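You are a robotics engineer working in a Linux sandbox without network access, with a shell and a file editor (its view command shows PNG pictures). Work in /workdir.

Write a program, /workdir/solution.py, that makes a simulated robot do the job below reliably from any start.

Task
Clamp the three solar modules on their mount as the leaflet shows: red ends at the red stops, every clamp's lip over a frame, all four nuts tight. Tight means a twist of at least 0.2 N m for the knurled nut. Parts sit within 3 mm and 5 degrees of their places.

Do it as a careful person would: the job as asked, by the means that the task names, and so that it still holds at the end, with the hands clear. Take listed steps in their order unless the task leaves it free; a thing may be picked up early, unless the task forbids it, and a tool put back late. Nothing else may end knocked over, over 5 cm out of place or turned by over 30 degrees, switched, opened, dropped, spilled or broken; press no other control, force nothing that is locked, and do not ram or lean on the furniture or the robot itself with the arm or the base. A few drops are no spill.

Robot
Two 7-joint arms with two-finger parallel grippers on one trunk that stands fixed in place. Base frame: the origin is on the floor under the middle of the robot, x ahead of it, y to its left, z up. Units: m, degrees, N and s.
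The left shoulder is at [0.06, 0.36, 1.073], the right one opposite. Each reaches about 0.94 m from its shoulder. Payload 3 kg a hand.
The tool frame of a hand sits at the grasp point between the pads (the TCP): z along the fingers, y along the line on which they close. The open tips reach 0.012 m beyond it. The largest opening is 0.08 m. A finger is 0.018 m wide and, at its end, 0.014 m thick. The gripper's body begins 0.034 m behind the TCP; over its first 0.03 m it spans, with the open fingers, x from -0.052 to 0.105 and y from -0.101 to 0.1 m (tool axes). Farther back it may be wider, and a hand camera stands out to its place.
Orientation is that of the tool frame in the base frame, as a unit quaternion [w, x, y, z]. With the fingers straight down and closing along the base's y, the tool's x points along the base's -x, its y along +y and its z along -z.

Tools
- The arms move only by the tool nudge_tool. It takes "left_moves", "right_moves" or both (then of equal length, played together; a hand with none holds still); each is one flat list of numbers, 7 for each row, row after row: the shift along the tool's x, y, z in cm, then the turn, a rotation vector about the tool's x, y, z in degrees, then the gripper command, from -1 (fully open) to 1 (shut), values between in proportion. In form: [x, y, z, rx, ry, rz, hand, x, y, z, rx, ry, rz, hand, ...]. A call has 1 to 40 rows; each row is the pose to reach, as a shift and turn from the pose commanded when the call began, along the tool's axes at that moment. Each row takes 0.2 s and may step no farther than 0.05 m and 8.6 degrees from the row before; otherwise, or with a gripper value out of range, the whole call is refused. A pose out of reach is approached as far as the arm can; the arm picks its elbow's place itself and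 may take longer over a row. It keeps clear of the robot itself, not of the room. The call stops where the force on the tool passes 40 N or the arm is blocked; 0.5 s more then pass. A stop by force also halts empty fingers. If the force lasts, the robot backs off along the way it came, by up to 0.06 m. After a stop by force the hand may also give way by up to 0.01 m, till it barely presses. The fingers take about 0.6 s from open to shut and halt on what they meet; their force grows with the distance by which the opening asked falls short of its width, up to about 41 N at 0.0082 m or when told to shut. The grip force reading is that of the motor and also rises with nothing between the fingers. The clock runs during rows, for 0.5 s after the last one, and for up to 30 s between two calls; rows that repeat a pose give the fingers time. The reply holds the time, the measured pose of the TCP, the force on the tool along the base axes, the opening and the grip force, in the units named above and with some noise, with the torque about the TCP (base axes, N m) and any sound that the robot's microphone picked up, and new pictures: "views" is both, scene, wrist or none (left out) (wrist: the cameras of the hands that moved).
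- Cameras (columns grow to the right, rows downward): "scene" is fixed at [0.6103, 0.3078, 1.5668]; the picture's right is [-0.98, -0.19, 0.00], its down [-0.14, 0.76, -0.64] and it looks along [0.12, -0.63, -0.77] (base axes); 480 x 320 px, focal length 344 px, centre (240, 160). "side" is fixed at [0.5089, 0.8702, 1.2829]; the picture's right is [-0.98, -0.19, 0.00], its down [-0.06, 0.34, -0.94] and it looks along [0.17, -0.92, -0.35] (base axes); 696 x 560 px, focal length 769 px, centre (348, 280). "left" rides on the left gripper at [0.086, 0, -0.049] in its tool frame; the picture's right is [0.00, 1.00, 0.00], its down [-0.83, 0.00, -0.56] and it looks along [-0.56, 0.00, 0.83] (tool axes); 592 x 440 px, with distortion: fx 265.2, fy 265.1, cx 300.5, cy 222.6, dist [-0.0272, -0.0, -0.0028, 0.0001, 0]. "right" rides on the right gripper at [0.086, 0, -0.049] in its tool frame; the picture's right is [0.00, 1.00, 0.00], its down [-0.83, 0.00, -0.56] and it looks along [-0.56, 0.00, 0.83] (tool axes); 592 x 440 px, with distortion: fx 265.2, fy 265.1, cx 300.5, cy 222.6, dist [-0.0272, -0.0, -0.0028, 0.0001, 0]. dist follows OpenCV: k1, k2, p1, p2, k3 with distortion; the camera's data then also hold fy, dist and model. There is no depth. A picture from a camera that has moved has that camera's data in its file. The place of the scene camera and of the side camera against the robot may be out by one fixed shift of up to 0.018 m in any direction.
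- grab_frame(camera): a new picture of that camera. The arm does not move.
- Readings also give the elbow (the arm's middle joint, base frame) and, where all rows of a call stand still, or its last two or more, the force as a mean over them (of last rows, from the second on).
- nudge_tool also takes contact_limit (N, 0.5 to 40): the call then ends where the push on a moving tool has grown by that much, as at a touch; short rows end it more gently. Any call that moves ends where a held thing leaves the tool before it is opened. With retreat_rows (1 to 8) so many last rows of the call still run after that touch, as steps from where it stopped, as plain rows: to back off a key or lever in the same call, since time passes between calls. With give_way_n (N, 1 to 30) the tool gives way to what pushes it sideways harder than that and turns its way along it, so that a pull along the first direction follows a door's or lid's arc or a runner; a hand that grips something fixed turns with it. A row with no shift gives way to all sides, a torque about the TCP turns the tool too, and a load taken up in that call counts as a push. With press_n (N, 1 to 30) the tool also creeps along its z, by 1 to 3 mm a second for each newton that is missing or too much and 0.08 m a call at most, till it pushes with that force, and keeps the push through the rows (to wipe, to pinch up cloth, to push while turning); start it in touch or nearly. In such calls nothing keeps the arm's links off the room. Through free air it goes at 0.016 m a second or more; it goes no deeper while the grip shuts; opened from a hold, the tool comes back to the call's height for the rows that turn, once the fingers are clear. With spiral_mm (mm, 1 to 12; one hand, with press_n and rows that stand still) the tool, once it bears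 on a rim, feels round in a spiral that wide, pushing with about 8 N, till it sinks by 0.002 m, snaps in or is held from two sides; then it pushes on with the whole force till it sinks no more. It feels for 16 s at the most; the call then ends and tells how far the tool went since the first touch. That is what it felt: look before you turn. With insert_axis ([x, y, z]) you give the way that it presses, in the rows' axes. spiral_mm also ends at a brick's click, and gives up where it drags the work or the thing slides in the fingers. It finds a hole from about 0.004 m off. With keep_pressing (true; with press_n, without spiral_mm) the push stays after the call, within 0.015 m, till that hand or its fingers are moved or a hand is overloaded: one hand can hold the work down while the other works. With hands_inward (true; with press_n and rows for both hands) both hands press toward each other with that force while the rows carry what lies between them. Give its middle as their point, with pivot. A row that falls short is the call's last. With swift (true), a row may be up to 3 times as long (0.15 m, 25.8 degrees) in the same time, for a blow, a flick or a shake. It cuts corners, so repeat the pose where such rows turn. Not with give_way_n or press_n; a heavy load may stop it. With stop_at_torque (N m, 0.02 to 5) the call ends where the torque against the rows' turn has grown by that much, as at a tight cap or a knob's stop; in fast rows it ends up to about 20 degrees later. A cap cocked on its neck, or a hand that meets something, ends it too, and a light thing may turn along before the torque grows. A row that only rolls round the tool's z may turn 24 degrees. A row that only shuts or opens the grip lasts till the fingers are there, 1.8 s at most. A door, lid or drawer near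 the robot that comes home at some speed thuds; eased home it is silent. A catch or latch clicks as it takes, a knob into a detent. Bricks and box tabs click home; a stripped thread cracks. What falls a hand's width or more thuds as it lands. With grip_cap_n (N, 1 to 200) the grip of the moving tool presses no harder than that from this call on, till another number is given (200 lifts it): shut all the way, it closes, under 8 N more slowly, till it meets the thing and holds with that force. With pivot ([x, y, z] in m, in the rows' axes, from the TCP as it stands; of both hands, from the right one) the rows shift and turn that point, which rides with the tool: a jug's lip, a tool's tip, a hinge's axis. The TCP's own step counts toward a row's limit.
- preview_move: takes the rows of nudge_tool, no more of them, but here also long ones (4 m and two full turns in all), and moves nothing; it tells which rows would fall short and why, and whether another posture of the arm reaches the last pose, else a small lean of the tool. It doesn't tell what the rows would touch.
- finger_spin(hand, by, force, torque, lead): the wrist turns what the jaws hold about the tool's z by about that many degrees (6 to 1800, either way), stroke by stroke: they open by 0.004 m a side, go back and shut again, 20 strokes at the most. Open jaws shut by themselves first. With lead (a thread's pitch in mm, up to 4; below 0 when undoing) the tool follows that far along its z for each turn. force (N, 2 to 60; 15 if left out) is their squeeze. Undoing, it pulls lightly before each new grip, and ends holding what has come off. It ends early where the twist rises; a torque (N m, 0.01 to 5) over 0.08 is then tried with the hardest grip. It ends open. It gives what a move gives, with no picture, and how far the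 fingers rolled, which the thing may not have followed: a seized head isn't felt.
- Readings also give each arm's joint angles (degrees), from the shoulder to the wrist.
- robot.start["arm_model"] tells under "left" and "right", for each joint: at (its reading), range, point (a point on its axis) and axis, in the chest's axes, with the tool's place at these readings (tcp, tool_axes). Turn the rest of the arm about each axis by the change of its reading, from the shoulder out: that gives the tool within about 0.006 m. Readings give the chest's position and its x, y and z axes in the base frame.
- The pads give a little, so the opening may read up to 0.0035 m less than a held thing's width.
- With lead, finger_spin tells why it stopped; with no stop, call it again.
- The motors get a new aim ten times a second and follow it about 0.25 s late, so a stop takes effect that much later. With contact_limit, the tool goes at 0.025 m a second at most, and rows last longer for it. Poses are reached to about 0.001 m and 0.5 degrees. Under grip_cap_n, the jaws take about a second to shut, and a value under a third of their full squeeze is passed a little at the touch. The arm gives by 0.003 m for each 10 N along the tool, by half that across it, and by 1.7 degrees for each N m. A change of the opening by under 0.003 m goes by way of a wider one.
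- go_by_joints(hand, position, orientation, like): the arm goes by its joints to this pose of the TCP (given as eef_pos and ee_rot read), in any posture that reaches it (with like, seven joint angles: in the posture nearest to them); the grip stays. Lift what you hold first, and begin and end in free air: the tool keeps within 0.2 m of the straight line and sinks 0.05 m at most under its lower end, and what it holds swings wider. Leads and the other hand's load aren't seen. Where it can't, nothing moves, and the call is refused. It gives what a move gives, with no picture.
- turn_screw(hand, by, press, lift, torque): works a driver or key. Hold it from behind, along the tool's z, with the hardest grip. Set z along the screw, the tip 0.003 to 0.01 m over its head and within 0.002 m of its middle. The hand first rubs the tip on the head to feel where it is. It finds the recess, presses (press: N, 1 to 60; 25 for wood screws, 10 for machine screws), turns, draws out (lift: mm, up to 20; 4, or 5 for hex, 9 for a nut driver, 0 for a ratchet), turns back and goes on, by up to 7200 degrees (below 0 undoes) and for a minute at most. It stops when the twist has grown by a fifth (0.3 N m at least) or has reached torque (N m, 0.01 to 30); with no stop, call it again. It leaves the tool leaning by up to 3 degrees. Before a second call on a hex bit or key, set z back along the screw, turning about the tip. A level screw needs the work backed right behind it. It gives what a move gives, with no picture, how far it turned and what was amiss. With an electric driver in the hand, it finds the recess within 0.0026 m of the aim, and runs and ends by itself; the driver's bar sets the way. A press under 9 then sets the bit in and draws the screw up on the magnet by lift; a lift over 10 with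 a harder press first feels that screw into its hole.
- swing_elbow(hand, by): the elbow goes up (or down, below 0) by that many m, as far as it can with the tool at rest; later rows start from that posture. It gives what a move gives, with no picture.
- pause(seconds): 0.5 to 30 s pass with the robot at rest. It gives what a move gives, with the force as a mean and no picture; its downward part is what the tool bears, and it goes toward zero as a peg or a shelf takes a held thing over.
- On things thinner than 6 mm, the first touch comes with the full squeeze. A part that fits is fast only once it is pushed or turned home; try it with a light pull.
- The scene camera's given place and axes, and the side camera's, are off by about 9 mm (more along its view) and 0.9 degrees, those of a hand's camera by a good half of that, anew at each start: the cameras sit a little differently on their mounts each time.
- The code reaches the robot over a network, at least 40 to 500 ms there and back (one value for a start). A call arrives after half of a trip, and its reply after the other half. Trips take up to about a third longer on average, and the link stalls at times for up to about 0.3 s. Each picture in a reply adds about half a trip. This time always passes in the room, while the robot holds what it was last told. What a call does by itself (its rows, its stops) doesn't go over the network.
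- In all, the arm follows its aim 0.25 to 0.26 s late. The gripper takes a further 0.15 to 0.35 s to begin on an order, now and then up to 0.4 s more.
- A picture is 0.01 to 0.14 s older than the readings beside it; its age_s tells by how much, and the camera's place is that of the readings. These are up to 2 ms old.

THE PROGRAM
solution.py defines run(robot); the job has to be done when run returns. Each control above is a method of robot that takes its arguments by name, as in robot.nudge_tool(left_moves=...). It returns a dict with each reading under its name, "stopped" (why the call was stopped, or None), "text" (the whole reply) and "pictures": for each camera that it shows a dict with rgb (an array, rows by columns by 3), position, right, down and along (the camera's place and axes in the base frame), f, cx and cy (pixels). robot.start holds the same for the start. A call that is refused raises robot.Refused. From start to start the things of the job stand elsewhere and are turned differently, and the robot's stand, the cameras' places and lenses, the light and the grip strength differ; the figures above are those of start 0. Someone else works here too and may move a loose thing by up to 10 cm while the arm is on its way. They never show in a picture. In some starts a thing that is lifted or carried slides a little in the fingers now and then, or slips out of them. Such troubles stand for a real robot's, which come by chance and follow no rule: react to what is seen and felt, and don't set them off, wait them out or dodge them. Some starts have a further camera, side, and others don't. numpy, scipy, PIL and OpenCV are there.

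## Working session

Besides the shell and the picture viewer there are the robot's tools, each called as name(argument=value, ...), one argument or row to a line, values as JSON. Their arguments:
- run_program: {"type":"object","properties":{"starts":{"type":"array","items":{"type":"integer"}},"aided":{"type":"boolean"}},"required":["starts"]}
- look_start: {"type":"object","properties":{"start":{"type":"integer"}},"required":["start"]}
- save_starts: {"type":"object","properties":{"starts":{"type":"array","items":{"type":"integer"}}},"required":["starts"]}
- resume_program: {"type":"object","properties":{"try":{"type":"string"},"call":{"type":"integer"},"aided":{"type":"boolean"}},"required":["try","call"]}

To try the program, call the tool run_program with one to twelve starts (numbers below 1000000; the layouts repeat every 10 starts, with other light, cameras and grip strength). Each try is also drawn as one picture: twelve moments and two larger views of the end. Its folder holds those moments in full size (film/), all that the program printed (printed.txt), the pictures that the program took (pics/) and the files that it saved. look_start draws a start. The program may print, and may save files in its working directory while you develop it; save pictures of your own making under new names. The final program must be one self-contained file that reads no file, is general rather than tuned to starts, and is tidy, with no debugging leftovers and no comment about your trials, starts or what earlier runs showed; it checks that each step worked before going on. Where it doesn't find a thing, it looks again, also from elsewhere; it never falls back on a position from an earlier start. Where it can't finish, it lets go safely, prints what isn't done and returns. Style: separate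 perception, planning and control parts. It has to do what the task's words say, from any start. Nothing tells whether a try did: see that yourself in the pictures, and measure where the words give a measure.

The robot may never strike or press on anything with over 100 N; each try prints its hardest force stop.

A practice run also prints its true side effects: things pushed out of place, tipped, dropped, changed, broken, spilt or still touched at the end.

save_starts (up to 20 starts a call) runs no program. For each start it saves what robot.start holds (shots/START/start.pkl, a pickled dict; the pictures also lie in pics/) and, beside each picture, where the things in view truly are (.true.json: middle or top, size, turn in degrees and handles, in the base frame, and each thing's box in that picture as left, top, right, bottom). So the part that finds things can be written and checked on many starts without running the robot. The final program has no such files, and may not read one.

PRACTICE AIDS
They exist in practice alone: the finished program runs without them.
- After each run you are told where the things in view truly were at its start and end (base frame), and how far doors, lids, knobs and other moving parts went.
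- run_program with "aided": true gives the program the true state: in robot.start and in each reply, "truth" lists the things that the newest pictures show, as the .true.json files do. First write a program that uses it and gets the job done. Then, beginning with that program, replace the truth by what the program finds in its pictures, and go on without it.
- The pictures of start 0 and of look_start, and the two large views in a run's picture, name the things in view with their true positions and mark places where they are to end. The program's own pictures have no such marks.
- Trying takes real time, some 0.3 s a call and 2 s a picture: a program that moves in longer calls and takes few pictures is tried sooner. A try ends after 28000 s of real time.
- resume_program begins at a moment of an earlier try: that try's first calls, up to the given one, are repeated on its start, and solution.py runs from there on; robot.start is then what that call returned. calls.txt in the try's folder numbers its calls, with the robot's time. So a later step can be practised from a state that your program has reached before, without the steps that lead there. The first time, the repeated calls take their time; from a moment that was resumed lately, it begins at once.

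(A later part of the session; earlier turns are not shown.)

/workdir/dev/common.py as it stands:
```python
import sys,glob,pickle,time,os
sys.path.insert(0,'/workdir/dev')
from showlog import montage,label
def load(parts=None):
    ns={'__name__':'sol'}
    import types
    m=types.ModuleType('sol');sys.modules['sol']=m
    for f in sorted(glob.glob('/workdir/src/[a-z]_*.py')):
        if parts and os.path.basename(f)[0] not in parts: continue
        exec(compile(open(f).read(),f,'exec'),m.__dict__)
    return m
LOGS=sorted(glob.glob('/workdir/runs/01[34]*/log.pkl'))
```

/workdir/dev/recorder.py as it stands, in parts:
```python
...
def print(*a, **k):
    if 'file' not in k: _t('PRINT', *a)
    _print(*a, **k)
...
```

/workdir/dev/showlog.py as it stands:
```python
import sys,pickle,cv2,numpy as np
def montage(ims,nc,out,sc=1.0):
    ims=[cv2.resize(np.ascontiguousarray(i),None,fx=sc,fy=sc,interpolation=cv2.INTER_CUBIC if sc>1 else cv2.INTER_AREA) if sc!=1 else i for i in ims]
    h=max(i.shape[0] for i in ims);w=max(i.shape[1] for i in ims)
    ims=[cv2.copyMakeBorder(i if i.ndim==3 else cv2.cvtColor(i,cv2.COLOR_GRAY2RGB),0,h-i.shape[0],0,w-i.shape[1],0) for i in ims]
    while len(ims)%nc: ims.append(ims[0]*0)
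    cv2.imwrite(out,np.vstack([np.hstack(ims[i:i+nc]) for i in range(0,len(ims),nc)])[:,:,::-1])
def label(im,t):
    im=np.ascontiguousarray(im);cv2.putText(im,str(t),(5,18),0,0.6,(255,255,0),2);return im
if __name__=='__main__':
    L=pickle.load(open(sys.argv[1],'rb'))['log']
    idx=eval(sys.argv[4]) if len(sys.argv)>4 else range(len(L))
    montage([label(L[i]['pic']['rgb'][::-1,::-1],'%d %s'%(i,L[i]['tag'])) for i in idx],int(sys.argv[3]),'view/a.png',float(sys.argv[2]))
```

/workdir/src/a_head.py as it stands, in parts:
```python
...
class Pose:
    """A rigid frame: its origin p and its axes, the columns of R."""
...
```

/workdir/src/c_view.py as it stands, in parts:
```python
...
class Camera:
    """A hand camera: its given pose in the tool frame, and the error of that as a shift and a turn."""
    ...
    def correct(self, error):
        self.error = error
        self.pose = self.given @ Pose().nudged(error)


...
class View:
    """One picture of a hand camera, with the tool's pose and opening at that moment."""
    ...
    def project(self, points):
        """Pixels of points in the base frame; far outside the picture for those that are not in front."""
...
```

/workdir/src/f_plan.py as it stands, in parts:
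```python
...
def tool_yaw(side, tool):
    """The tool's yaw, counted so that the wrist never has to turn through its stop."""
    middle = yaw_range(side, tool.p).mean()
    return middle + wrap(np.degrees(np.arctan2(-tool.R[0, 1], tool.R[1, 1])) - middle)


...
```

run_program(
  starts=[100,101,102,103,104,105,106,107,108,109,110,111],
  aided=true,
)

```text
start 100: the program ran to its end; ended at 1048 s after 384 calls; force stops 0; side effects: none; picture: runs/015_start100/film.png
truly, at the start (base frame, m): solar module middle [0.726, 0.013, 0.747], turned 99.0 degrees; solar module middle [0.845, -0.468, 0.747], turned -91.0 degrees; solar module middle [0.724, -0.609, 0.747], turned -108.0 degrees; end clamp middle [0.557, -0.025, 0.749], turned 45.0 degrees; mid clamp middle [0.577, -0.217, 0.747], turned -155.0 degrees; mid clamp middle [0.667, -0.156, 0.747], turned -158.0 degrees; end clamp middle [0.636, -0.306, 0.749], turned 123.0 degrees; knurled nut middle [0.641, -0.22, 0.748], turned 105.0 degrees; knurled nut middle [0.664, -0.444, 0.748], turned 22.0 degrees; knurled nut middle [0.754, -0.301, 0.748], turned 36.0 degrees; knurled nut middle [0.556, -0.475, 0.748], turned -130.0 degrees
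truly, at the end (base frame, m): solar module middle [0.79, -0.305, 0.777], turned -90.0 degrees; solar module middle [0.791, -0.23, 0.777], turned 90.0 degrees; solar module middle [0.79, -0.155, 0.777], turned -90.0 degrees; end clamp middle [0.791, -0.339, 0.779], turned 90.0 degrees; mid clamp middle [0.79, -0.193, 0.78], turned -91.0 degrees; mid clamp middle [0.79, -0.268, 0.78], turned -91.0 degrees; end clamp middle [0.79, -0.121, 0.779], turned -90.0 degrees; knurled nut middle [0.79, -0.118, 0.796], turned 61.0 degrees; knurled nut middle [0.79, -0.267, 0.796], turned -138.0 degrees; knurled nut middle [0.79, -0.193, 0.796], turned -82.0 degrees; knurled nut middle [0.79, -0.343, 0.796], turned 141.0 degrees
the fingers did not close on a solar module
knurled nut 2 lies 3 mm and 3 degrees off its place
knurled nut 2 lies 0 mm and 5 degrees off its place
end 1048.3 twists [0.32, 0.28, 0.3, 0.31]

start 101: the program ran to its end; ended at 1414 s after 692 calls; force stops 0; side effects: none; picture: runs/015_start101/film.png
truly, at the start (base frame, m): solar module middle [0.818, -0.027, 0.747], turned 83.0 degrees; solar module middle [0.712, -0.447, 0.747], turned -91.0 degrees; solar module middle [0.75, -0.585, 0.747], turned -29.0 degrees; end clamp middle [0.866, 0.063, 0.749], turned 44.0 degrees; mid clamp middle [0.639, -0.12, 0.747], turned 79.0 degrees; mid clamp middle [0.561, -0.015, 0.747], turned -179.0 degrees; end clamp middle [0.561, -0.284, 0.749], turned -124.0 degrees; knurled nut middle [0.674, -0.248, 0.748], turned -12.0 degrees; knurled nut middle [0.625, -0.325, 0.748], turned 16.0 degrees; knurled nut middle [0.608, -0.439, 0.748], turned 51.0 degrees; knurled nut middle [0.577, -0.509, 0.748], turned 42.0 degrees
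truly, at the end (base frame, m): solar module middle [0.791, -0.23, 0.777], turned 90.0 degrees; solar module middle [0.791, -0.305, 0.777], turned -90.0 degrees; solar module middle [0.791, -0.155, 0.777], turned -90.0 degrees; end clamp middle [0.789, -0.34, 0.779], turned 90.0 degrees; mid clamp middle [0.791, -0.192, 0.78], turned 86.0 degrees; mid clamp middle [0.79, -0.267, 0.78], turned -93.0 degrees; end clamp middle [0.79, -0.12, 0.779], turned -90.0 degrees; knurled nut middle [0.79, -0.118, 0.796], turned -39.0 degrees; knurled nut middle [0.79, -0.342, 0.796], turned 17.0 degrees; knurled nut middle [0.79, -0.267, 0.796], turned -120.0 degrees; knurled nut middle [0.79, -0.193, 0.796], turned 40.0 degrees
a solar module slipped out of the fingers
knurled nut 2 lies 4 mm and 2 degrees off its place
knurled nut 3 lies 4 mm and 2 degrees off its place
mid clamp 2 lies 1 mm and 5 degrees off its place
knurled nut 2 lies 1 mm and 5 degrees off its place
end 1413.8 twists [0.24, 0.26, 0.27, 0.27]

start 102: the program ran to its end; ended at 1064 s after 506 calls; force stops 0; side effects: none; picture: runs/015_start102/film.png
truly, at the start (base frame, m): solar module middle [0.687, 0.008, 0.747], turned -97.0 degrees; solar module middle [0.795, -0.429, 0.747], turned 105.0 degrees; solar module middle [0.75, -0.579, 0.747], turned -18.0 degrees; end clamp middle [0.567, 0.08, 0.749], turned 135.0 degrees; mid clamp middle [0.609, -0.08, 0.747], turned -45.0 degrees; mid clamp middle [0.602, -0.203, 0.747], turned -19.0 degrees; end clamp middle [0.691, -0.214, 0.749], turned 2.0 degrees; knurled nut middle [0.696, -0.271, 0.748], turned -2.0 degrees; knurled nut middle [0.625, -0.295, 0.748], turned -111.0 degrees; knurled nut middle [0.612,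 -0.379, 0.748], turned 51.0 degrees; knurled nut middle [0.671, -0.464, 0.748], turned -131.0 degrees
truly, at the end (base frame, m): solar module middle [0.791, -0.23, 0.777], turned 90.0 degrees; solar module middle [0.79, -0.155, 0.777], turned -91.0 degrees; solar module middle [0.789, -0.305, 0.777], turned -90.0 degrees; end clamp middle [0.791, -0.12, 0.779], turned -90.0 degrees; mid clamp middle [0.791, -0.193, 0.78], turned -93.0 degrees; mid clamp middle [0.79, -0.267, 0.78], turned -92.0 degrees; end clamp middle [0.79, -0.339, 0.779], turned 90.0 degrees; knurled nut middle [0.79, -0.118, 0.796], turned -12.0 degrees; knurled nut middle [0.79, -0.193, 0.796], turned 167.0 degrees; knurled nut middle [0.79, -0.342, 0.796], turned 49.0 degrees; knurled nut middle [0.79, -0.267, 0.796], turned 58.0 degrees
a end clamp slipped out of the fingers
knurled nut 2 lies 3 mm and 1 degrees off its place
knurled nut 3 did not go home
mid clamp 2 lies 1 mm and 4 degrees off its place
knurled nut 3 lies 0 mm and 4 degrees off its place
end 1064.3 twists [0.32, 0.29, 0.34, 0.26]

start 103: the program ran to its end; ended at 1190 s after 467 calls; force stops 0; side effects: none; picture: runs/015_start103/film.png
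truly, at the start (base frame, m): solar module middle [0.804, 0.063, 0.747], turned 128.0 degrees; solar module middle [0.828, -0.416, 0.747], turned -65.0 degrees; solar module middle [0.742, -0.538, 0.747], turned -88.0 degrees; end clamp middle [0.623, -0.009, 0.749], turned -154.0 degrees; mid clamp middle [0.599, -0.098, 0.747], turned 115.0 degrees; mid clamp middle [0.685, -0.082, 0.747], turned -73.0 degrees; end clamp middle [0.625, -0.195, 0.749], turned 71.0 degrees; knurled nut middle [0.758, -0.214, 0.748], turned 103.0 degrees; knurled nut middle [0.613, -0.317, 0.748], turned -120.0 degrees; knurled nut middle [0.643, -0.373, 0.748], turned 123.0 degrees; knurled nut middle [0.584, -0.369, 0.748], turned -171.0 degrees
truly, at the end (base frame, m): solar module middle [0.79, -0.105, 0.777], turned -90.0 degrees; solar module middle [0.791, -0.179, 0.777], turned 90.0 degrees; solar module middle [0.79, -0.255, 0.777], turned -90.0 degrees; end clamp middle [0.79, -0.071, 0.779], turned -90.0 degrees; mid clamp middle [0.789, -0.217, 0.78], turned -91.0 degrees; mid clamp middle [0.791, -0.142, 0.78], turned -91.0 degrees; end clamp middle [0.79, -0.29, 0.779], turned 90.0 degrees; knurled nut middle [0.79, -0.143, 0.796], turned -22.0 degrees; knurled nut middle [0.79, -0.217, 0.796], turned 95.0 degrees; knurled nut middle [0.79, -0.067, 0.796], turned 101.0 degrees; knurled nut middle [0.79, -0.292, 0.796], turned 112.0 degrees
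the fingers did not close on a end clamp
knurled nut 2 lies 3 mm and 2 degrees off its place
end 1190.2 twists [0.34, 0.31, 0.39, 0.29]

start 104: the program ran to its end; ended at 1558 s after 719 calls; force stops 0; side effects: none; picture: runs/015_start104/film.png
truly, at the start (base frame, m): solar module middle [0.837, 0.028, 0.747], turned -160.0 degrees; solar module middle [0.693, -0.477, 0.747], turned 83.0 degrees; solar module middle [0.779, -0.598, 0.747], turned -64.0 degrees; end clamp middle [0.674, -0.015, 0.749], turned -153.0 degrees; mid clamp middle [0.617, 0.048, 0.747], turned 159.0 degrees; mid clamp middle [0.652, -0.152, 0.747], turned 94.0 degrees; end clamp middle [0.676, -0.204, 0.749], turned 87.0 degrees; knurled nut middle [0.644, -0.369, 0.748], turned 162.0 degrees; knurled nut middle [0.605, -0.201, 0.748], turned 166.0 degrees; knurled nut middle [0.572, -0.285, 0.748], turned 161.0 degrees; knurled nut middle [0.577, -0.39, 0.748], turned 49.0 degrees
truly, at the end (base frame, m): solar module middle [0.791, -0.155, 0.777], turned -90.0 degrees; solar module middle [0.791, -0.23, 0.777], turned 90.0 degrees; solar module middle [0.79, -0.305, 0.777], turned -90.0 degrees; end clamp middle [0.791, -0.121, 0.779], turned -90.0 degrees; mid clamp middle [0.789, -0.268, 0.78], turned -93.0 degrees; mid clamp middle [0.79, -0.193, 0.78], turned 87.0 degrees; end clamp middle [0.791, -0.339, 0.779], turned 90.0 degrees; knurled nut middle [0.79, -0.118, 0.796], turned -122.0 degrees; knurled nut middle [0.79, -0.267, 0.796], turned -174.0 degrees; knurled nut middle [0.79, -0.193, 0.796], turned 176.0 degrees; knurled nut middle [0.79, -0.343, 0.796], turned 84.0 degrees
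the fingers did not close on a end clamp
end clamp 2 did not go home
knurled nut 2 lies 4 mm and 2 degrees off its place
knurled nut 3 lies 4 mm and 2 degrees off its place
end 1558.3 twists [0.23, 0.22, 0.21, 0.2]

start 105: the program ran to its end; ended at 1314 s after 651 calls; force stops 0; side effects: none; picture: runs/015_start105/film.png
truly, at the start (base frame, m): solar module middle [0.847, 0.043, 0.747], turned -106.0 degrees; solar module middle [0.795, -0.431, 0.747], turned -106.0 degrees; solar module middle [0.744, -0.568, 0.747], turned 158.0 degrees; end clamp middle [0.624, 0.09, 0.749], turned 140.0 degrees; mid clamp middle [0.587, 0.004, 0.747], turned 146.0 degrees; mid clamp middle [0.691, -0.203, 0.747], turned 18.0 degrees; end clamp middle [0.694, -0.285, 0.749], turned -173.0 degrees; knurled nut middle [0.55, -0.226, 0.748], turned -37.0 degrees; knurled nut middle [0.551, -0.297, 0.748], turned 161.0 degrees; knurled nut middle [0.623, -0.407, 0.748], turned -87.0 degrees; knurled nut middle [0.549, -0.374, 0.748], turned -160.0 degrees
truly, at the end (base frame, m): solar module middle [0.79, -0.155, 0.777], turned -90.0 degrees; solar module middle [0.79, -0.305, 0.777], turned -90.0 degrees; solar module middle [0.79, -0.23, 0.777], turned 90.0 degrees; end clamp middle [0.79, -0.121, 0.779], turned -90.0 degrees; mid clamp middle [0.789, -0.268, 0.78], turned -93.0 degrees; mid clamp middle [0.79, -0.192, 0.78], turned 86.0 degrees; end clamp middle [0.79, -0.339, 0.779], turned 90.0 degrees; knurled nut middle [0.79, -0.193, 0.796], turned -30.0 degrees; knurled nut middle [0.79, -0.267, 0.796], turned 178.0 degrees; knurled nut middle [0.79, -0.118, 0.796], turned -78.0 degrees; knurled nut middle [0.79, -0.343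, 0.796], turned -166.0 degrees
a solar module slipped out of the fingers
a solar module slipped out of the fingers
knurled nut 3 lies 3 mm and 2 degrees off its place
mid clamp 2 lies 1 mm and 4 degrees off its place
knurled nut 3 lies 0 mm and 5 degrees off its place
end 1314.1 twists [0.29, 0.28, 0.31, 0.32]

start 106: the program ran to its end; ended at 1121 s after 537 calls; force stops 0; side effects: none; picture: runs/015_start106/film.png
truly, at the start (base frame, m): solar module middle [0.826, 0.043, 0.747], turned 116.0 degrees; solar module middle [0.906, -0.463, 0.747], turned -90.0 degrees; solar module middle [0.731, -0.551, 0.747], turned 111.0 degrees; end clamp middle [0.563, 0.06, 0.749], turned 54.0 degrees; mid clamp middle [0.601, -0.103, 0.747], turned 30.0 degrees; mid clamp middle [0.59, -0.027, 0.747], turned -157.0 degrees; end clamp middle [0.557, -0.195, 0.749], turned 77.0 degrees; knurled nut middle [0.756, -0.145, 0.748], turned 91.0 degrees; knurled nut middle [0.751, -0.319, 0.748], turned 85.0 degrees; knurled nut middle [0.611, -0.336, 0.748], turned -164.0 degrees; knurled nut middle [0.668, -0.449, 0.748], turned 67.0 degrees
truly, at the end (base frame, m): solar module middle [0.791, -0.155, 0.777], turned -90.0 degrees; solar module middle [0.79, -0.305, 0.777], turned -90.0 degrees; solar module middle [0.79, -0.23, 0.777], turned 90.0 degrees; end clamp middle [0.789, -0.34, 0.779], turned 90.0 degrees; mid clamp middle [0.791, -0.193, 0.78], turned 89.0 degrees; mid clamp middle [0.79, -0.268, 0.78], turned 86.0 degrees; end clamp middle [0.79, -0.121, 0.779], turned -90.0 degrees; knurled nut middle [0.79, -0.342, 0.796], turned 41.0 degrees; knurled nut middle [0.79, -0.118, 0.796], turned 78.0 degrees; knurled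 nut middle [0.79, -0.193, 0.796], turned 170.0 degrees; knurled nut middle [0.79, -0.267, 0.796], turned -106.0 degrees
end 1121.2 twists [0.28, 0.32, 0.28, 0.27]

start 107: the program ran to its end; ended at 148 s after 63 calls; force stops 0; side effects: none; picture: runs/015_start107/film.png
truly, at the start (base frame, m): solar module middle [0.751, 0.014, 0.747], turned -133.0 degrees; solar module middle [0.703, -0.443, 0.747], turned -88.0 degrees; solar module middle [0.688, -0.588, 0.747], turned -140.0 degrees; end clamp middle [0.631, -0.041, 0.749], turned -40.0 degrees; mid clamp middle [0.545, -0.073, 0.747], turned 5.0 degrees; mid clamp middle [0.654, -0.157, 0.747], turned -83.0 degrees; end clamp middle [0.644, -0.226, 0.749], turned 41.0 degrees; knurled nut middle [0.573, -0.253, 0.748], turned 58.0 degrees; knurled nut middle [0.614, -0.35, 0.748], turned -73.0 degrees; knurled nut middle [0.632, -0.283, 0.748], turned 93.0 degrees; knurled nut middle [0.593, -0.427, 0.748], turned -171.0 degrees
truly, at the end (base frame, m): solar module middle [0.79, -0.305, 0.777], turned -90.0 degrees; solar module middle [0.79, -0.23, 0.777], turned 90.0 degrees; solar module middle [0.688, -0.588, 0.747], turned -140.0 degrees; end clamp middle [0.631, -0.041, 0.749], turned -40.0 degrees; mid clamp middle [0.545, -0.073, 0.747], turned 5.0 degrees; mid clamp middle [0.654, -0.157, 0.747], turned -83.0 degrees; end clamp middle [0.644, -0.226, 0.749], turned 41.0 degrees; knurled nut middle [0.573, -0.253, 0.748], turned 58.0 degrees; knurled nut middle [0.614, -0.35, 0.748], turned -73.0 degrees; knurled nut middle [0.632, -0.283, 0.748], turned 93.0 degrees; knurled nut middle [0.593, -0.427, 0.748], turned -171.0 degrees; leaflet middle [1.006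, -0.209, 0.873], turned -88.0 degrees
the right arm was stopped: stopped in row 9 (right hand): the arm was blocked (forearm on something outside); the commanded pose is now the measured one
Not finished: the right arm was stopped: stopped in row 2 (right hand): the arm was blocked; the commanded pose is now the measured one
end 147.6 twists None

start 108: the program ran to its end; ended at 102 s after 33 calls; force stops 0; side effects: mr nut1 is still touched; picture: runs/015_start108/film.png
truly, at the start (base frame, m): solar module middle [0.863, 0.066, 0.747], turned 35.0 degrees; solar module middle [0.776, -0.393, 0.747], turned -85.0 degrees; solar module middle [0.848, -0.48, 0.747], turned -87.0 degrees; end clamp middle [0.673, 0.13, 0.749], turned -65.0 degrees; mid clamp middle [0.683, 0.005, 0.747], turned 106.0 degrees; mid clamp middle [0.654, -0.111, 0.747], turned 100.0 degrees; end clamp middle [0.58, -0.154, 0.749], turned 156.0 degrees; knurled nut middle [0.645, -0.185, 0.748], turned 148.0 degrees; knurled nut middle [0.755, -0.2, 0.748], turned -135.0 degrees; knurled nut middle [0.684, -0.267, 0.748], turned -118.0 degrees; knurled nut middle [0.632, -0.26, 0.748], turned -4.0 degrees
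truly, at the end (base frame, m): solar module middle [0.863, 0.066, 0.747], turned 35.0 degrees; solar module middle [0.776, -0.393, 0.747], turned -85.0 degrees; solar module middle [0.848, -0.48, 0.747], turned -87.0 degrees; end clamp middle [0.673, 0.13, 0.749], turned -65.0 degrees; mid clamp middle [0.683, 0.005, 0.747], turned 106.0 degrees; mid clamp middle [0.654, -0.111, 0.747], turned 100.0 degrees; end clamp middle [0.58, -0.154, 0.749], turned 156.0 degrees; knurled nut middle [0.645, -0.185, 0.748], turned 148.0 degrees; knurled nut middle [0.669, -0.294, 0.825], turned -134.0 degrees; knurled nut middle [0.684, -0.267, 0.748], turned -118.0 degrees; knurled nut middle [0.632, -0.26, 0.748], turned -4.0 degrees; leaflet middle [1.074, -0.124, 0.873], turned -90.0 degrees
the right arm was stopped: stopped in row 6 (right hand): the arm was blocked (forearm on something outside); the commanded pose is now the measured one
Not finished: the right arm was stopped: stopped in row 3 (right hand): the arm was blocked (forearm on something outside); the commanded pose is now the measured one
end 101.4 twists None

start 109: the program ran to its end; ended at 386 s after 158 calls; force stops 0; side effects: none; picture: runs/015_start109/film.png
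truly, at the start (base frame, m): solar module middle [0.832, 0.049, 0.747], turned -96.0 degrees; solar module middle [0.802, -0.462, 0.747], turned -71.0 degrees; solar module middle [0.655, -0.596, 0.747], turned 158.0 degrees; end clamp middle [0.6, 0.077, 0.749], turned -152.0 degrees; mid clamp middle [0.67, -0.04, 0.747], turned 17.0 degrees; mid clamp middle [0.868, -0.032, 0.747], turned -13.0 degrees; end clamp middle [0.653, -0.106, 0.749], turned 80.0 degrees; knurled nut middle [0.646, -0.176, 0.748], turned 126.0 degrees; knurled nut middle [0.619, -0.265, 0.748], turned 56.0 degrees; knurled nut middle [0.669, -0.418, 0.748], turned -92.0 degrees; knurled nut middle [0.552, -0.358, 0.748], turned -93.0 degrees
truly, at the end (base frame, m): solar module middle [0.787, -0.229, 0.78], turned 90.0 degrees; solar module middle [0.79, -0.305, 0.777], turned -90.0 degrees; solar module middle [0.655, -0.596, 0.747], turned 158.0 degrees; end clamp middle [0.6, 0.077, 0.749], turned -152.0 degrees; mid clamp middle [0.67, -0.04, 0.747], turned 17.0 degrees; mid clamp middle [0.593, -0.034, 0.747], turned -13.0 degrees; end clamp middle [0.653, -0.106, 0.749], turned 80.0 degrees; knurled nut middle [0.646, -0.176, 0.748], turned 126.0 degrees; knurled nut middle [0.619, -0.265, 0.748], turned 56.0 degrees; knurled nut middle [0.669, -0.418, 0.748], turned -92.0 degrees; knurled nut middle [0.552, -0.358, 0.748], turned -93.0 degrees; leaflet middle [1.046, -0.328, 0.873], turned -87.0 degrees
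solar module 2 lies 4 mm and 2 degrees off its place
the right arm was stopped: stopped in row 13 (right hand): the arm was blocked (forearm on something outside); the commanded pose is now the measured one
the right arm was stopped: stopped in row 14 (right hand): the arm was blocked (forearm on something outside); the commanded pose is now the measured one
the right arm was stopped: stopped in row 9 (right hand): the arm was blocked (forearm on something outside); the commanded pose is now the measured one
the right arm was stopped: stopped in row 11 (right hand): the arm was blocked (forearm on something outside); the commanded pose is now the measured one
Not finished: the right arm was stopped: stopped in row 11 (right hand): the arm was blocked (forearm on something outside); the commanded pose is now the measured one
end 386.0 twists None

start 110: the program ran to its end; ended at 1139 s after 617 calls; force stops 0; side effects: none; picture: runs/015_start110/film.png
truly, at the start (base frame, m): solar module middle [0.726, 0.013, 0.747], turned 99.0 degrees; solar module middle [0.845, -0.468, 0.747], turned -91.0 degrees; solar module middle [0.724, -0.609, 0.747], turned -108.0 degrees; end clamp middle [0.557, -0.025, 0.749], turned 45.0 degrees; mid clamp middle [0.577, -0.217, 0.747], turned -155.0 degrees; mid clamp middle [0.667, -0.156, 0.747], turned -158.0 degrees; end clamp middle [0.636, -0.306, 0.749], turned 123.0 degrees; knurled nut middle [0.641, -0.22, 0.748], turned 105.0 degrees; knurled nut middle [0.664, -0.444, 0.748], turned 22.0 degrees; knurled nut middle [0.754, -0.301, 0.748], turned 36.0 degrees; knurled nut middle [0.556, -0.475, 0.748], turned -130.0 degrees
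truly, at the end (base frame, m): solar module middle [0.789, -0.305, 0.777], turned -90.0 degrees; solar module middle [0.79, -0.231, 0.777], turned 90.0 degrees; solar module middle [0.79, -0.155, 0.777], turned -90.0 degrees; end clamp middle [0.789, -0.34, 0.779], turned 90.0 degrees; mid clamp middle [0.791, -0.192, 0.78], turned -94.0 degrees; mid clamp middle [0.79, -0.268, 0.78], turned -93.0 degrees; end clamp middle [0.789, -0.12, 0.779], turned -90.0 degrees; knurled nut middle [0.79, -0.118, 0.796], turned 100.0 degrees; knurled nut middle [0.79, -0.342, 0.796], turned 74.0 degrees; knurled nut middle [0.79, -0.267, 0.796], turned -118.0 degrees; knurled nut middle [0.79, -0.193, 0.796], turned -106.0 degrees
knurled nut 2 lies 4 mm and 2 degrees off its place
mid clamp 2 lies 0 mm and 4 degrees off its place
end 1139.1 twists [0.19, 0.21, 0.2, 0.24]

start 111: the program ran to its end; ended at 1316 s after 708 calls; force stops 0; side effects: none; picture: runs/015_start111/film.png
truly, at the start (base frame, m): solar module middle [0.818, -0.027, 0.747], turned 83.0 degrees; solar module middle [0.712, -0.447, 0.747], turned -91.0 degrees; solar module middle [0.75, -0.585, 0.747], turned -29.0 degrees; end clamp middle [0.866, 0.063, 0.749], turned 44.0 degrees; mid clamp middle [0.639, -0.12, 0.747], turned 79.0 degrees; mid clamp middle [0.561, -0.015, 0.747], turned -179.0 degrees; end clamp middle [0.561, -0.284, 0.749], turned -124.0 degrees; knurled nut middle [0.674, -0.248, 0.748], turned -12.0 degrees; knurled nut middle [0.625, -0.325, 0.748], turned 16.0 degrees; knurled nut middle [0.608, -0.439, 0.748], turned 51.0 degrees; knurled nut middle [0.577, -0.509, 0.748], turned 42.0 degrees
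truly, at the end (base frame, m): solar module middle [0.791, -0.155, 0.777], turned -90.0 degrees; solar module middle [0.791, -0.231, 0.777], turned 90.0 degrees; solar module middle [0.79, -0.305, 0.777], turned -90.0 degrees; end clamp middle [0.791, -0.338, 0.779], turned 90.0 degrees; mid clamp middle [0.791, -0.193, 0.78], turned 86.0 degrees; mid clamp middle [0.791, -0.268, 0.78], turned 87.0 degrees; end clamp middle [0.79, -0.121, 0.779], turned -90.0 degrees; knurled nut middle [0.79, -0.117, 0.796], turned -33.0 degrees; knurled nut middle [0.79, -0.343, 0.796], turned 19.0 degrees; knurled nut middle [0.79, -0.267, 0.796], turned -107.0 degrees; knurled nut middle [0.79, -0.193, 0.796], turned 55.0 degrees
the fingers did not close on a end clamp
knurled nut 1 lies 3 mm and 2 degrees off its place
end 1316.1 twists [0.22, 0.25, 0.25, 0.25]
```

```bash
cd /workdir && cut -c1-230 runs/015_start109/trace.txt | head -70
```

```text
   4    6.7 rough_mount [0.786, -0.232, 0.77] yaw 0.0 tilt 0.0 0.71 (2.8s)
   4    6.7 find_table [-0.28, -0.46, 0.344] leaflet [0.942, -0.332, 0.74] yaw 0.0 tilt 0.0 
  22   41.9 calibrate [0.7902, -0.2298, 0.7702] yaw 0.0 tilt 0.0 share 0.92 error [0.85, -0.28, -1.7, -0.53, 0.24, -0.18] (3.2s)
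  22   41.9 find_table [-0.28, -0.464, 0.352] leaflet [0.9502, -0.3338, 0.7402] yaw 3.0 tilt 0.0 
  22   41.9 find_parts knu [0.647, -0.176, 0.757] 7/0 0.89; knu [0.619, -0.265, 0.757] 7/0 0.87; mid [0.67, -0.04, 0.755] 18/0 0.87; sol [0.802, -0.462, 0.754] 19/0 0.86; knu [0.552, -0.357, 0.757] 19/0 0.86; knu [0.669, -0.418, 0
  22   41.9 next_move solar module 2: right solar module [0.8318, 0.0489, 0.754] yaw -5.8 tilt 0.0 -> tool yaw 14 lean 12 skew 20 off -58 open 80 cost 35 RELAY [0.7701, 0.0462, 0.7542] yaw 24.2 tilt 0.0 (17.5s)
  24   75.7 next_move solar module 2 (again): right solar module [0.8317, 0.0489, 0.7542] yaw -5.8 tilt 0.0 -> tool yaw 14 lean 12 skew 20 off -58 open 80 cost 35 RELAY [0.7701, 0.0462, 0.7542] yaw 24.2 tilt 0.0 (4.0s)
  33   95.3 held_part solar module 0.23 [-0.2, -0.2, 0.4] mm [-0.0, 1.2, -0.2] deg 
  34   97.4 pick width 0.0574 force 31.0 held [-0.6, 0.0, 0.1] 
  36   99.8 held_part solar module 0.04 [-0.0, -0.1, -0.3] mm [0.0, 0.2, -0.0] deg 
  38  106.8    call {'contact_limit': 6} [0.717, 0.0222, 0.7587] F [-0.1, -0.8, 0.2] o 0.0549 stopped in row 6 (right hand): the force on the tool changed by as much as was asked; the commanded pose now l []
  40  112.1 next_move solar module 2: right mid clamp [0.8675, -0.0315, 0.7552] yaw 166.6 tilt 0.0 -> tool yaw 177 lean 30 skew 10 off 8 open 39 cost 63 RELAY [0.5901, -0.0339, 0.7552] yaw 166.6 tilt 0.0 
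  42  120.7 next_move solar module 2 (again): right mid clamp [0.8672, -0.0319, 0.755] yaw 166.7 tilt 0.0 -> tool yaw 177 lean 30 skew 10 off 8 open 39 cost 60 RELAY [0.5901, -0.0339, 0.7552] yaw 166.7 tilt 0.0 
  50  137.6 held_part mid clamp 0.26 [0.7, -0.0, -0.4] mm [0.0, -2.7, -0.1] deg 
  51  139.7 pick width 0.0272 force 31.9 held [-0.4, 0.0, 0.5] 
  53  143.5 held_part mid clamp 0.91 [2.4, -0.0, 1.3] mm [0.4, 0.3, -0.5] deg 
  55  150.2    call {'contact_limit': 6} [0.5816, -0.0316, 0.7638] F [-0.7, -1.4, 0.4] o 0.0272 stopped in row 8 (right hand): the force on the tool changed by as much as was asked; the commanded pose now l []
  57  155.9 next_move solar module 2: right solar module [0.7701, 0.0462, 0.7542] yaw 24.2 tilt 0.0 -> tool yaw 204 lean 0 skew 0 off -24 open 77 cost 1  
  59  159.8 found_again solar module [0.7701, 0.0462, 0.7542] yaw 24.2 tilt 0.0 -> [0.7756, 0.047, 0.754] yaw 23.1 tilt 0.0 
  59  159.8 found_again mid clamp [0.5901, -0.0339, 0.7552] yaw 166.7 tilt 0.0 -> [0.5932, -0.0338, 0.7553] yaw 167.8 tilt 0.0 
  59  159.8 next_move solar module 2 (again): right solar module [0.7756, 0.047, 0.754] yaw 23.1 tilt 0.0 -> tool yaw 203 lean 0 skew 0 off -34 open 77 cost 2  
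  68  175.1 held_part solar module 0.93 [2.8, 0.5, -0.4] mm [-0.2, 0.0, 0.0] deg 
  69  177.2 pick width 0.0547 force 31.9 held [1.0, 0.0, 0.3] 
  72  186.4 held_part solar module 0.62 [1.2, 0.5, -0.3] mm [-0.0, 0.2, 0.0] deg 
  78  193.8    call {'contact_limit': 6} [0.8252, -0.2288, 0.7876] F [0.1, -1.2, -0.2] o 0.0546 stopped in row 7 (right hand): the force on the tool changed by as much as was asked; the commanded pose now l []
  78  195.7 lower_into_seat True off [0.1, 1.0, 0.9] 
  81  200.0 placed_part solar module 0.97 [-2.8, 1.4, 2.8] mm [-0.2, 2.2, -0.3] deg 
  81  200.0 PRINT solar module 2 lies 4 mm and 2 degrees off its place
  81  200.0 next_move solar module 1: right solar module [0.8023, -0.4615, 0.7543] yaw 19.4 tilt 0.0 -> tool yaw 19 lean 0 skew 0 off -24 open 77 cost 0  
  83  204.2 next_move solar module 1 (again): right solar module [0.8022, -0.4617, 0.7543] yaw 19.3 tilt 0.0 -> tool yaw 19 lean 0 skew 0 off -24 open 77 cost 0  
  89  218.2 held_part solar module 0.85 [0.0, 0.3, -0.2] mm [-0.0, 0.0, 0.0] deg 
  90  220.3 pick width 0.0547 force 32.3 held [-0.1, 0.0, 0.5] 
  92  223.3 held_part solar module 0.84 [0.1, 0.3, -0.2] mm [-0.1, -0.0, 0.0] deg 
  95  227.2    call {'contact_limit': 6} [0.7662, -0.3051, 0.7868] F [0.3, -0.4, -0.4] o 0.0547 stopped in row 6 (right hand): the force on the tool changed by as much as was asked; the commanded pose now l []
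  95  229.0 lower_into_seat True off [0.1, -0.3, 0.0] 
  98  233.3 placed_part solar module 0.94 [0.2, -0.0, 0.2] mm [-0.1, -0.1, -0.0] deg 
  98  233.3 next_move solar module 3: right solar module [0.6551, -0.5957, 0.754] yaw -112.3 tilt 0.0 -> tool yaw 68 lean 0 skew 0 off -24 open 77 cost 1  
  99  233.3    call {} [0.6651, -0.5722, 0.8368] F [0.0, 0.8, -0.4] o 0.0767 stopped in row 13 (right hand): the arm was blocked (forearm on something outside); the commanded pose is now  []
  99  237.1 PRINT the right arm was stopped: stopped in row 13 (right hand): the arm was blocked (forearm on something outside); the commanded pose is now the measured one
 118  272.1 find_parts mid [0.593, -0.034, 0.755] 168/0 0.90; knu [0.647, -0.177, 0.758] 4/0 0.90; sol [0.655, -0.596, 0.754] -112/0 0.89; mid [0.671, -0.04, 0.755] 17/0 0.86; knu [0.619, -0.265, 0.757] -4/0 0.85; knu [0.669, -0.4
 118  272.1 next_move solar module 3: right solar module [0.655, -0.5959, 0.7543] yaw -112.4 tilt 0.0 -> tool yaw 68 lean 0 skew 0 off -24 open 77 cost 2  
 119  272.1    call {} [0.6718, -0.5116, 0.845] F [0.0, 0.2, -0.3] o 0.0766 stopped in row 14 (right hand): the arm was blocked (forearm on something outside); the commanded pose is now  []
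 119  288.0 PRINT the right arm was stopped: stopped in row 14 (right hand): the arm was blocked (forearm on something outside); the commanded pose is now the measured one
 138  321.8 find_parts mid [0.671, -0.04, 0.755] 18/0 0.88; knu [0.552, -0.357, 0.757] -6/0 0.87; knu [0.619, -0.265, 0.757] 2/0 0.86; mid [0.593, -0.034, 0.755] 168/0 0.85; knu [0.669, -0.418, 0.757] 6/0 0.84; knu [0.647, -0.176,
 138  321.8 next_move solar module 3: right solar module [0.655, -0.5958, 0.7539] yaw -112.3 tilt 0.0 -> tool yaw 68 lean 0 skew 0 off -24 open 77 cost 1  
 139  321.8    call {} [0.6812, -0.4515, 0.8522] F [0.5, -0.1, -0.2] o 0.0766 stopped in row 9 (right hand): the arm was blocked (forearm on something outside); the commanded pose is now t []
 139  335.6 PRINT the right arm was stopped: stopped in row 9 (right hand): the arm was blocked (forearm on something outside); the commanded pose is now the measured one
 158  369.9 find_parts mid [0.593, -0.034, 0.755] 168/0 0.89; knu [0.647, -0.176, 0.757] -2/0 0.89; mid [0.671, -0.04, 0.755] 17/0 0.86; sol [0.655, -0.596, 0.754] -112/0 0.85; knu [0.669, -0.418, 0.757] -22/0 0.84; knu [0.619, -0
 158  369.9 next_move solar module 3: right solar module [0.6549, -0.596, 0.7542] yaw -112.3 tilt 0.0 -> tool yaw 68 lean 0 skew 0 off -24 open 77 cost 2  
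 159  369.9    call {} [0.68, -0.4431, 0.8534] F [0.4, -0.1, 0.4] o 0.0762 stopped in row 11 (right hand): the arm was blocked (forearm on something outside); the commanded pose is now  []
 159  386.0 PRINT the right arm was stopped: stopped in row 11 (right hand): the arm was blocked (forearm on something outside); the commanded pose is now the measured one
 159  386.0 PRINT Not finished: the right arm was stopped: stopped in row 11 (right hand): the arm was blocked (forearm on something outside); the commanded pose is now the measured one
 159  386.0 PRINT end 386.0 twists None
```

```bash
cd /workdir && cat > dev/lg.py <<'EOF'
from common import *
S=load(); globals().update({k:v for k,v in vars(S).items() if not k.startswith('__')})
def q2R(q): return Rotation.from_quat([q[1],q[2],q[3],q[0]]).as_matrix()
def run_dir(n): return sorted(glob.glob('/workdir/runs/*_start%s'%n))[-1]
def lg(n): return pickle.load(open(run_dir(n)+'/log.pkl','rb'))
def toolof(rep,side): return Pose(rep[side+'_eef_pos'],q2R(rep[side+'_ee_rot']))
def picof(rep,side):
    p=dict(rep['pictures'][side]);p['rgb']=cv2.imdecode(p['rgb'],1);return p
def sideof(kw): return 'left' if 'left_moves' in kw else 'right'
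def camof(X,side):
    r0=X['log'][0][1];c=Camera(picof(r0,side),toolof(r0,side));c.correct(X['errors'][side]);return c
def viewof(X,i,cam=None):
    kw,rep=X['log'][i];side=sideof(kw)
    return View(picof(rep,side),cam or camof(X,side),toolof(rep,side),rep[side+'_opening'])
def draw(v,outs,sc=2):
    im=cv2.resize(v.rgb.astype(np.uint8),None,fx=sc,fy=sc,interpolation=cv2.INTER_CUBIC)
    for o in outs:
        for p,s in zip(o.pixels,o.shades):
            x,y=np.round((p+0.5)*sc-0.5).astype(int); cv2.circle(im,(x,y),1 if sc>2 else 0,{-1:(0,255,0),0:(255,255,0),1:(0,255,255)}[int(s)],-1)
    return np.ascontiguousarray(im[::-1,::-1])
def crop(v,outs,p,r=40,sc=4):
    im=draw(v,outs,sc);c=v.project(p);h,w=im.shape[:2];x,y=w-int(c[0]*sc),h-int(c[1]*sc)
    im=cv2.copyMakeBorder(im,r*sc,r*sc,r*sc,r*sc,0);return np.ascontiguousarray(im[y:y+2*r*sc,x:x+2*r*sc])
def arms(n,a,b):
    for i,(kw,rep) in list(enumerate(lg(n)['log']))[a:b]:
        s=sideof(kw);t=toolof(rep,s)
        print(i,rep['clock'],s[0],t.p.round(3),'yaw %.0f lean %.0f'%(tool_yaw(s,t),180-t.tilt),'elbow',np.round(rep[s+'_elbow'],2),np.round(rep[s+'_joint angles']).astype(int),'o %.3f'%rep[s+'_opening'],(rep.get('stopped') or '')[:60])
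if __name__=='__main__': arms(*map(int,sys.argv[1:]))
EOF
python dev/lg.py 107 50 64; python dev/lg.py 108 20 34
```

```text
50 124.9 r [ 0.769 -0.002  0.756] yaw 137 lean 0 elbow [ 0.36 -0.23  1.05] [  16   81   28   38  -30   66 -103] o 0.077 
51 126.5 r [ 0.769 -0.002  0.756] yaw 137 lean 0 elbow [ 0.36 -0.23  1.05] [  16   81   28   38  -30   66 -103] o 0.055 
52 127.3 r [ 0.769 -0.002  0.756] yaw 137 lean 0 elbow [ 0.36 -0.23  1.05] [  16   81   28   38  -30   66 -103] o 0.055 
53 129.4 r [ 0.769 -0.002  0.836] yaw 137 lean 0 elbow [ 0.36 -0.25  1.11] [  13   70   29   46  -30   69 -101] o 0.055 
54 132.6 r [ 0.813 -0.304  0.837] yaw 180 lean 0 elbow [ 0.37 -0.41  1.17] [ -19   61   36   69  -36   61 -160] o 0.055 
55 133.4 r [ 0.813 -0.304  0.836] yaw 180 lean 0 elbow [ 0.37 -0.41  1.17] [ -19   61   36   69  -36   61 -160] o 0.055 
56 136.1 r [ 0.814 -0.305  0.797] yaw 180 lean 0 elbow [ 0.38 -0.41  1.15] [ -18   65   35   67  -37   59 -160] o 0.055 
57 137.9 r [ 0.814 -0.305  0.786] yaw 180 lean 0 elbow [ 0.38 -0.41  1.13] [ -18   67   36   66  -39   59 -160] o 0.055 stopped in row 6 (right hand): the force on the tool changed
58 139.3 r [ 0.814 -0.305  0.786] yaw 180 lean 0 elbow [ 0.38 -0.41  1.14] [ -18   67   36   66  -39   59 -160] o 0.062 
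59 141.3 r [ 0.815 -0.304  0.836] yaw 180 lean 0 elbow [ 0.37 -0.42  1.17] [ -19   62   37   68  -37   62 -160] o 0.062 
60 142.1 r [ 0.815 -0.304  0.836] yaw 180 lean 0 elbow [ 0.37 -0.42  1.17] [ -19   62   37   68  -37   62 -160] o 0.062 
61 145.0 r [ 0.728 -0.467  0.836] yaw 150 lean 0 elbow [ 0.3  -0.49  1.25] [ -38   46   34   96  -31   48 -140] o 0.077 stopped in row 9 (right hand): the arm was blocked (forearm 
62 146.6 r [ 0.728 -0.468  0.836] yaw 149 lean 0 elbow [ 0.3  -0.49  1.25] [ -38   46   34   96  -31   48 -140] o 0.062 
63 147.6 r [ 0.727 -0.466  0.835] yaw 148 lean 0 elbow [ 0.31 -0.49  1.25] [ -38   45   33   96  -31   48 -139] o 0.080 stopped in row 2 (right hand): the arm was blocked; the comm
20 43.6 r [ 0.71  -0.18   0.881] yaw -0 lean 21 elbow [ 0.28 -0.3   1.31] [ 16  30  -1 114 -16  17  30] o 0.080 
21 44.5 r [ 0.71  -0.18   0.881] yaw -0 lean 21 elbow [ 0.28 -0.3   1.31] [ 16  30  -1 114 -16  17  30] o 0.080 
22 74.6 r [ 0.751 -0.198  0.84 ] yaw 159 lean 3 elbow [ 0.35 -0.39  1.22] [ -16   51   36   88  -38   51 -125] o 0.033 
23 76.3 r [ 0.754 -0.201  0.836] yaw 178 lean 6 elbow [ 0.35 -0.41  1.22] [ -19   52   40   90  -44   48 -141] o 0.033 
24 77.2 r [ 0.754 -0.201  0.836] yaw 178 lean 6 elbow [ 0.35 -0.4   1.22] [ -19   52   40   90  -44   48 -141] o 0.033 
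25 85.3 r [ 0.754 -0.199  0.836] yaw 177 lean 6 elbow [ 0.35 -0.4   1.22] [ -19   52   39   90  -44   48 -140] o 0.033 
26 88.2 r [ 0.755 -0.2    0.792] yaw 177 lean 6 elbow [ 0.36 -0.4   1.19] [ -16   56   36   88  -46   45 -139] o 0.033 
27 89.5 r [ 0.755 -0.2    0.794] yaw 177 lean 6 elbow [ 0.36 -0.4   1.19] [ -17   56   36   88  -46   44 -139] o 0.033 
28 92.0 r [ 0.755 -0.2    0.759] yaw 177 lean 6 elbow [ 0.37 -0.4   1.17] [ -15   60   34   87  -47   42 -138] o 0.033 
29 93.6 r [ 0.755 -0.2    0.759] yaw 177 lean 6 elbow [ 0.37 -0.4   1.17] [ -15   60   34   87  -47   42 -138] o 0.024 
30 94.5 r [ 0.755 -0.2    0.759] yaw 177 lean 6 elbow [ 0.37 -0.4   1.17] [ -15   60   34   87  -47   42 -138] o 0.024 
31 96.7 r [ 0.755 -0.199  0.837] yaw 177 lean 6 elbow [ 0.35 -0.4   1.22] [ -18   52   39   90  -43   47 -140] o 0.024 
32 99.4 r [ 0.678 -0.284  0.834] yaw 177 lean 6 elbow [ 0.3  -0.44  1.28] [ -30   38   37  114  -40   35 -144] o 0.024 stopped in row 6 (right hand): the arm was blocked (forearm 
33 101.4 r [ 0.669 -0.294  0.836] yaw 178 lean 7 elbow [ 0.29 -0.43  1.29] [ -28   35   34  116  -36   32 -147] o 0.024 stopped in row 3 (right hand): the arm was blocked (forearm 
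```

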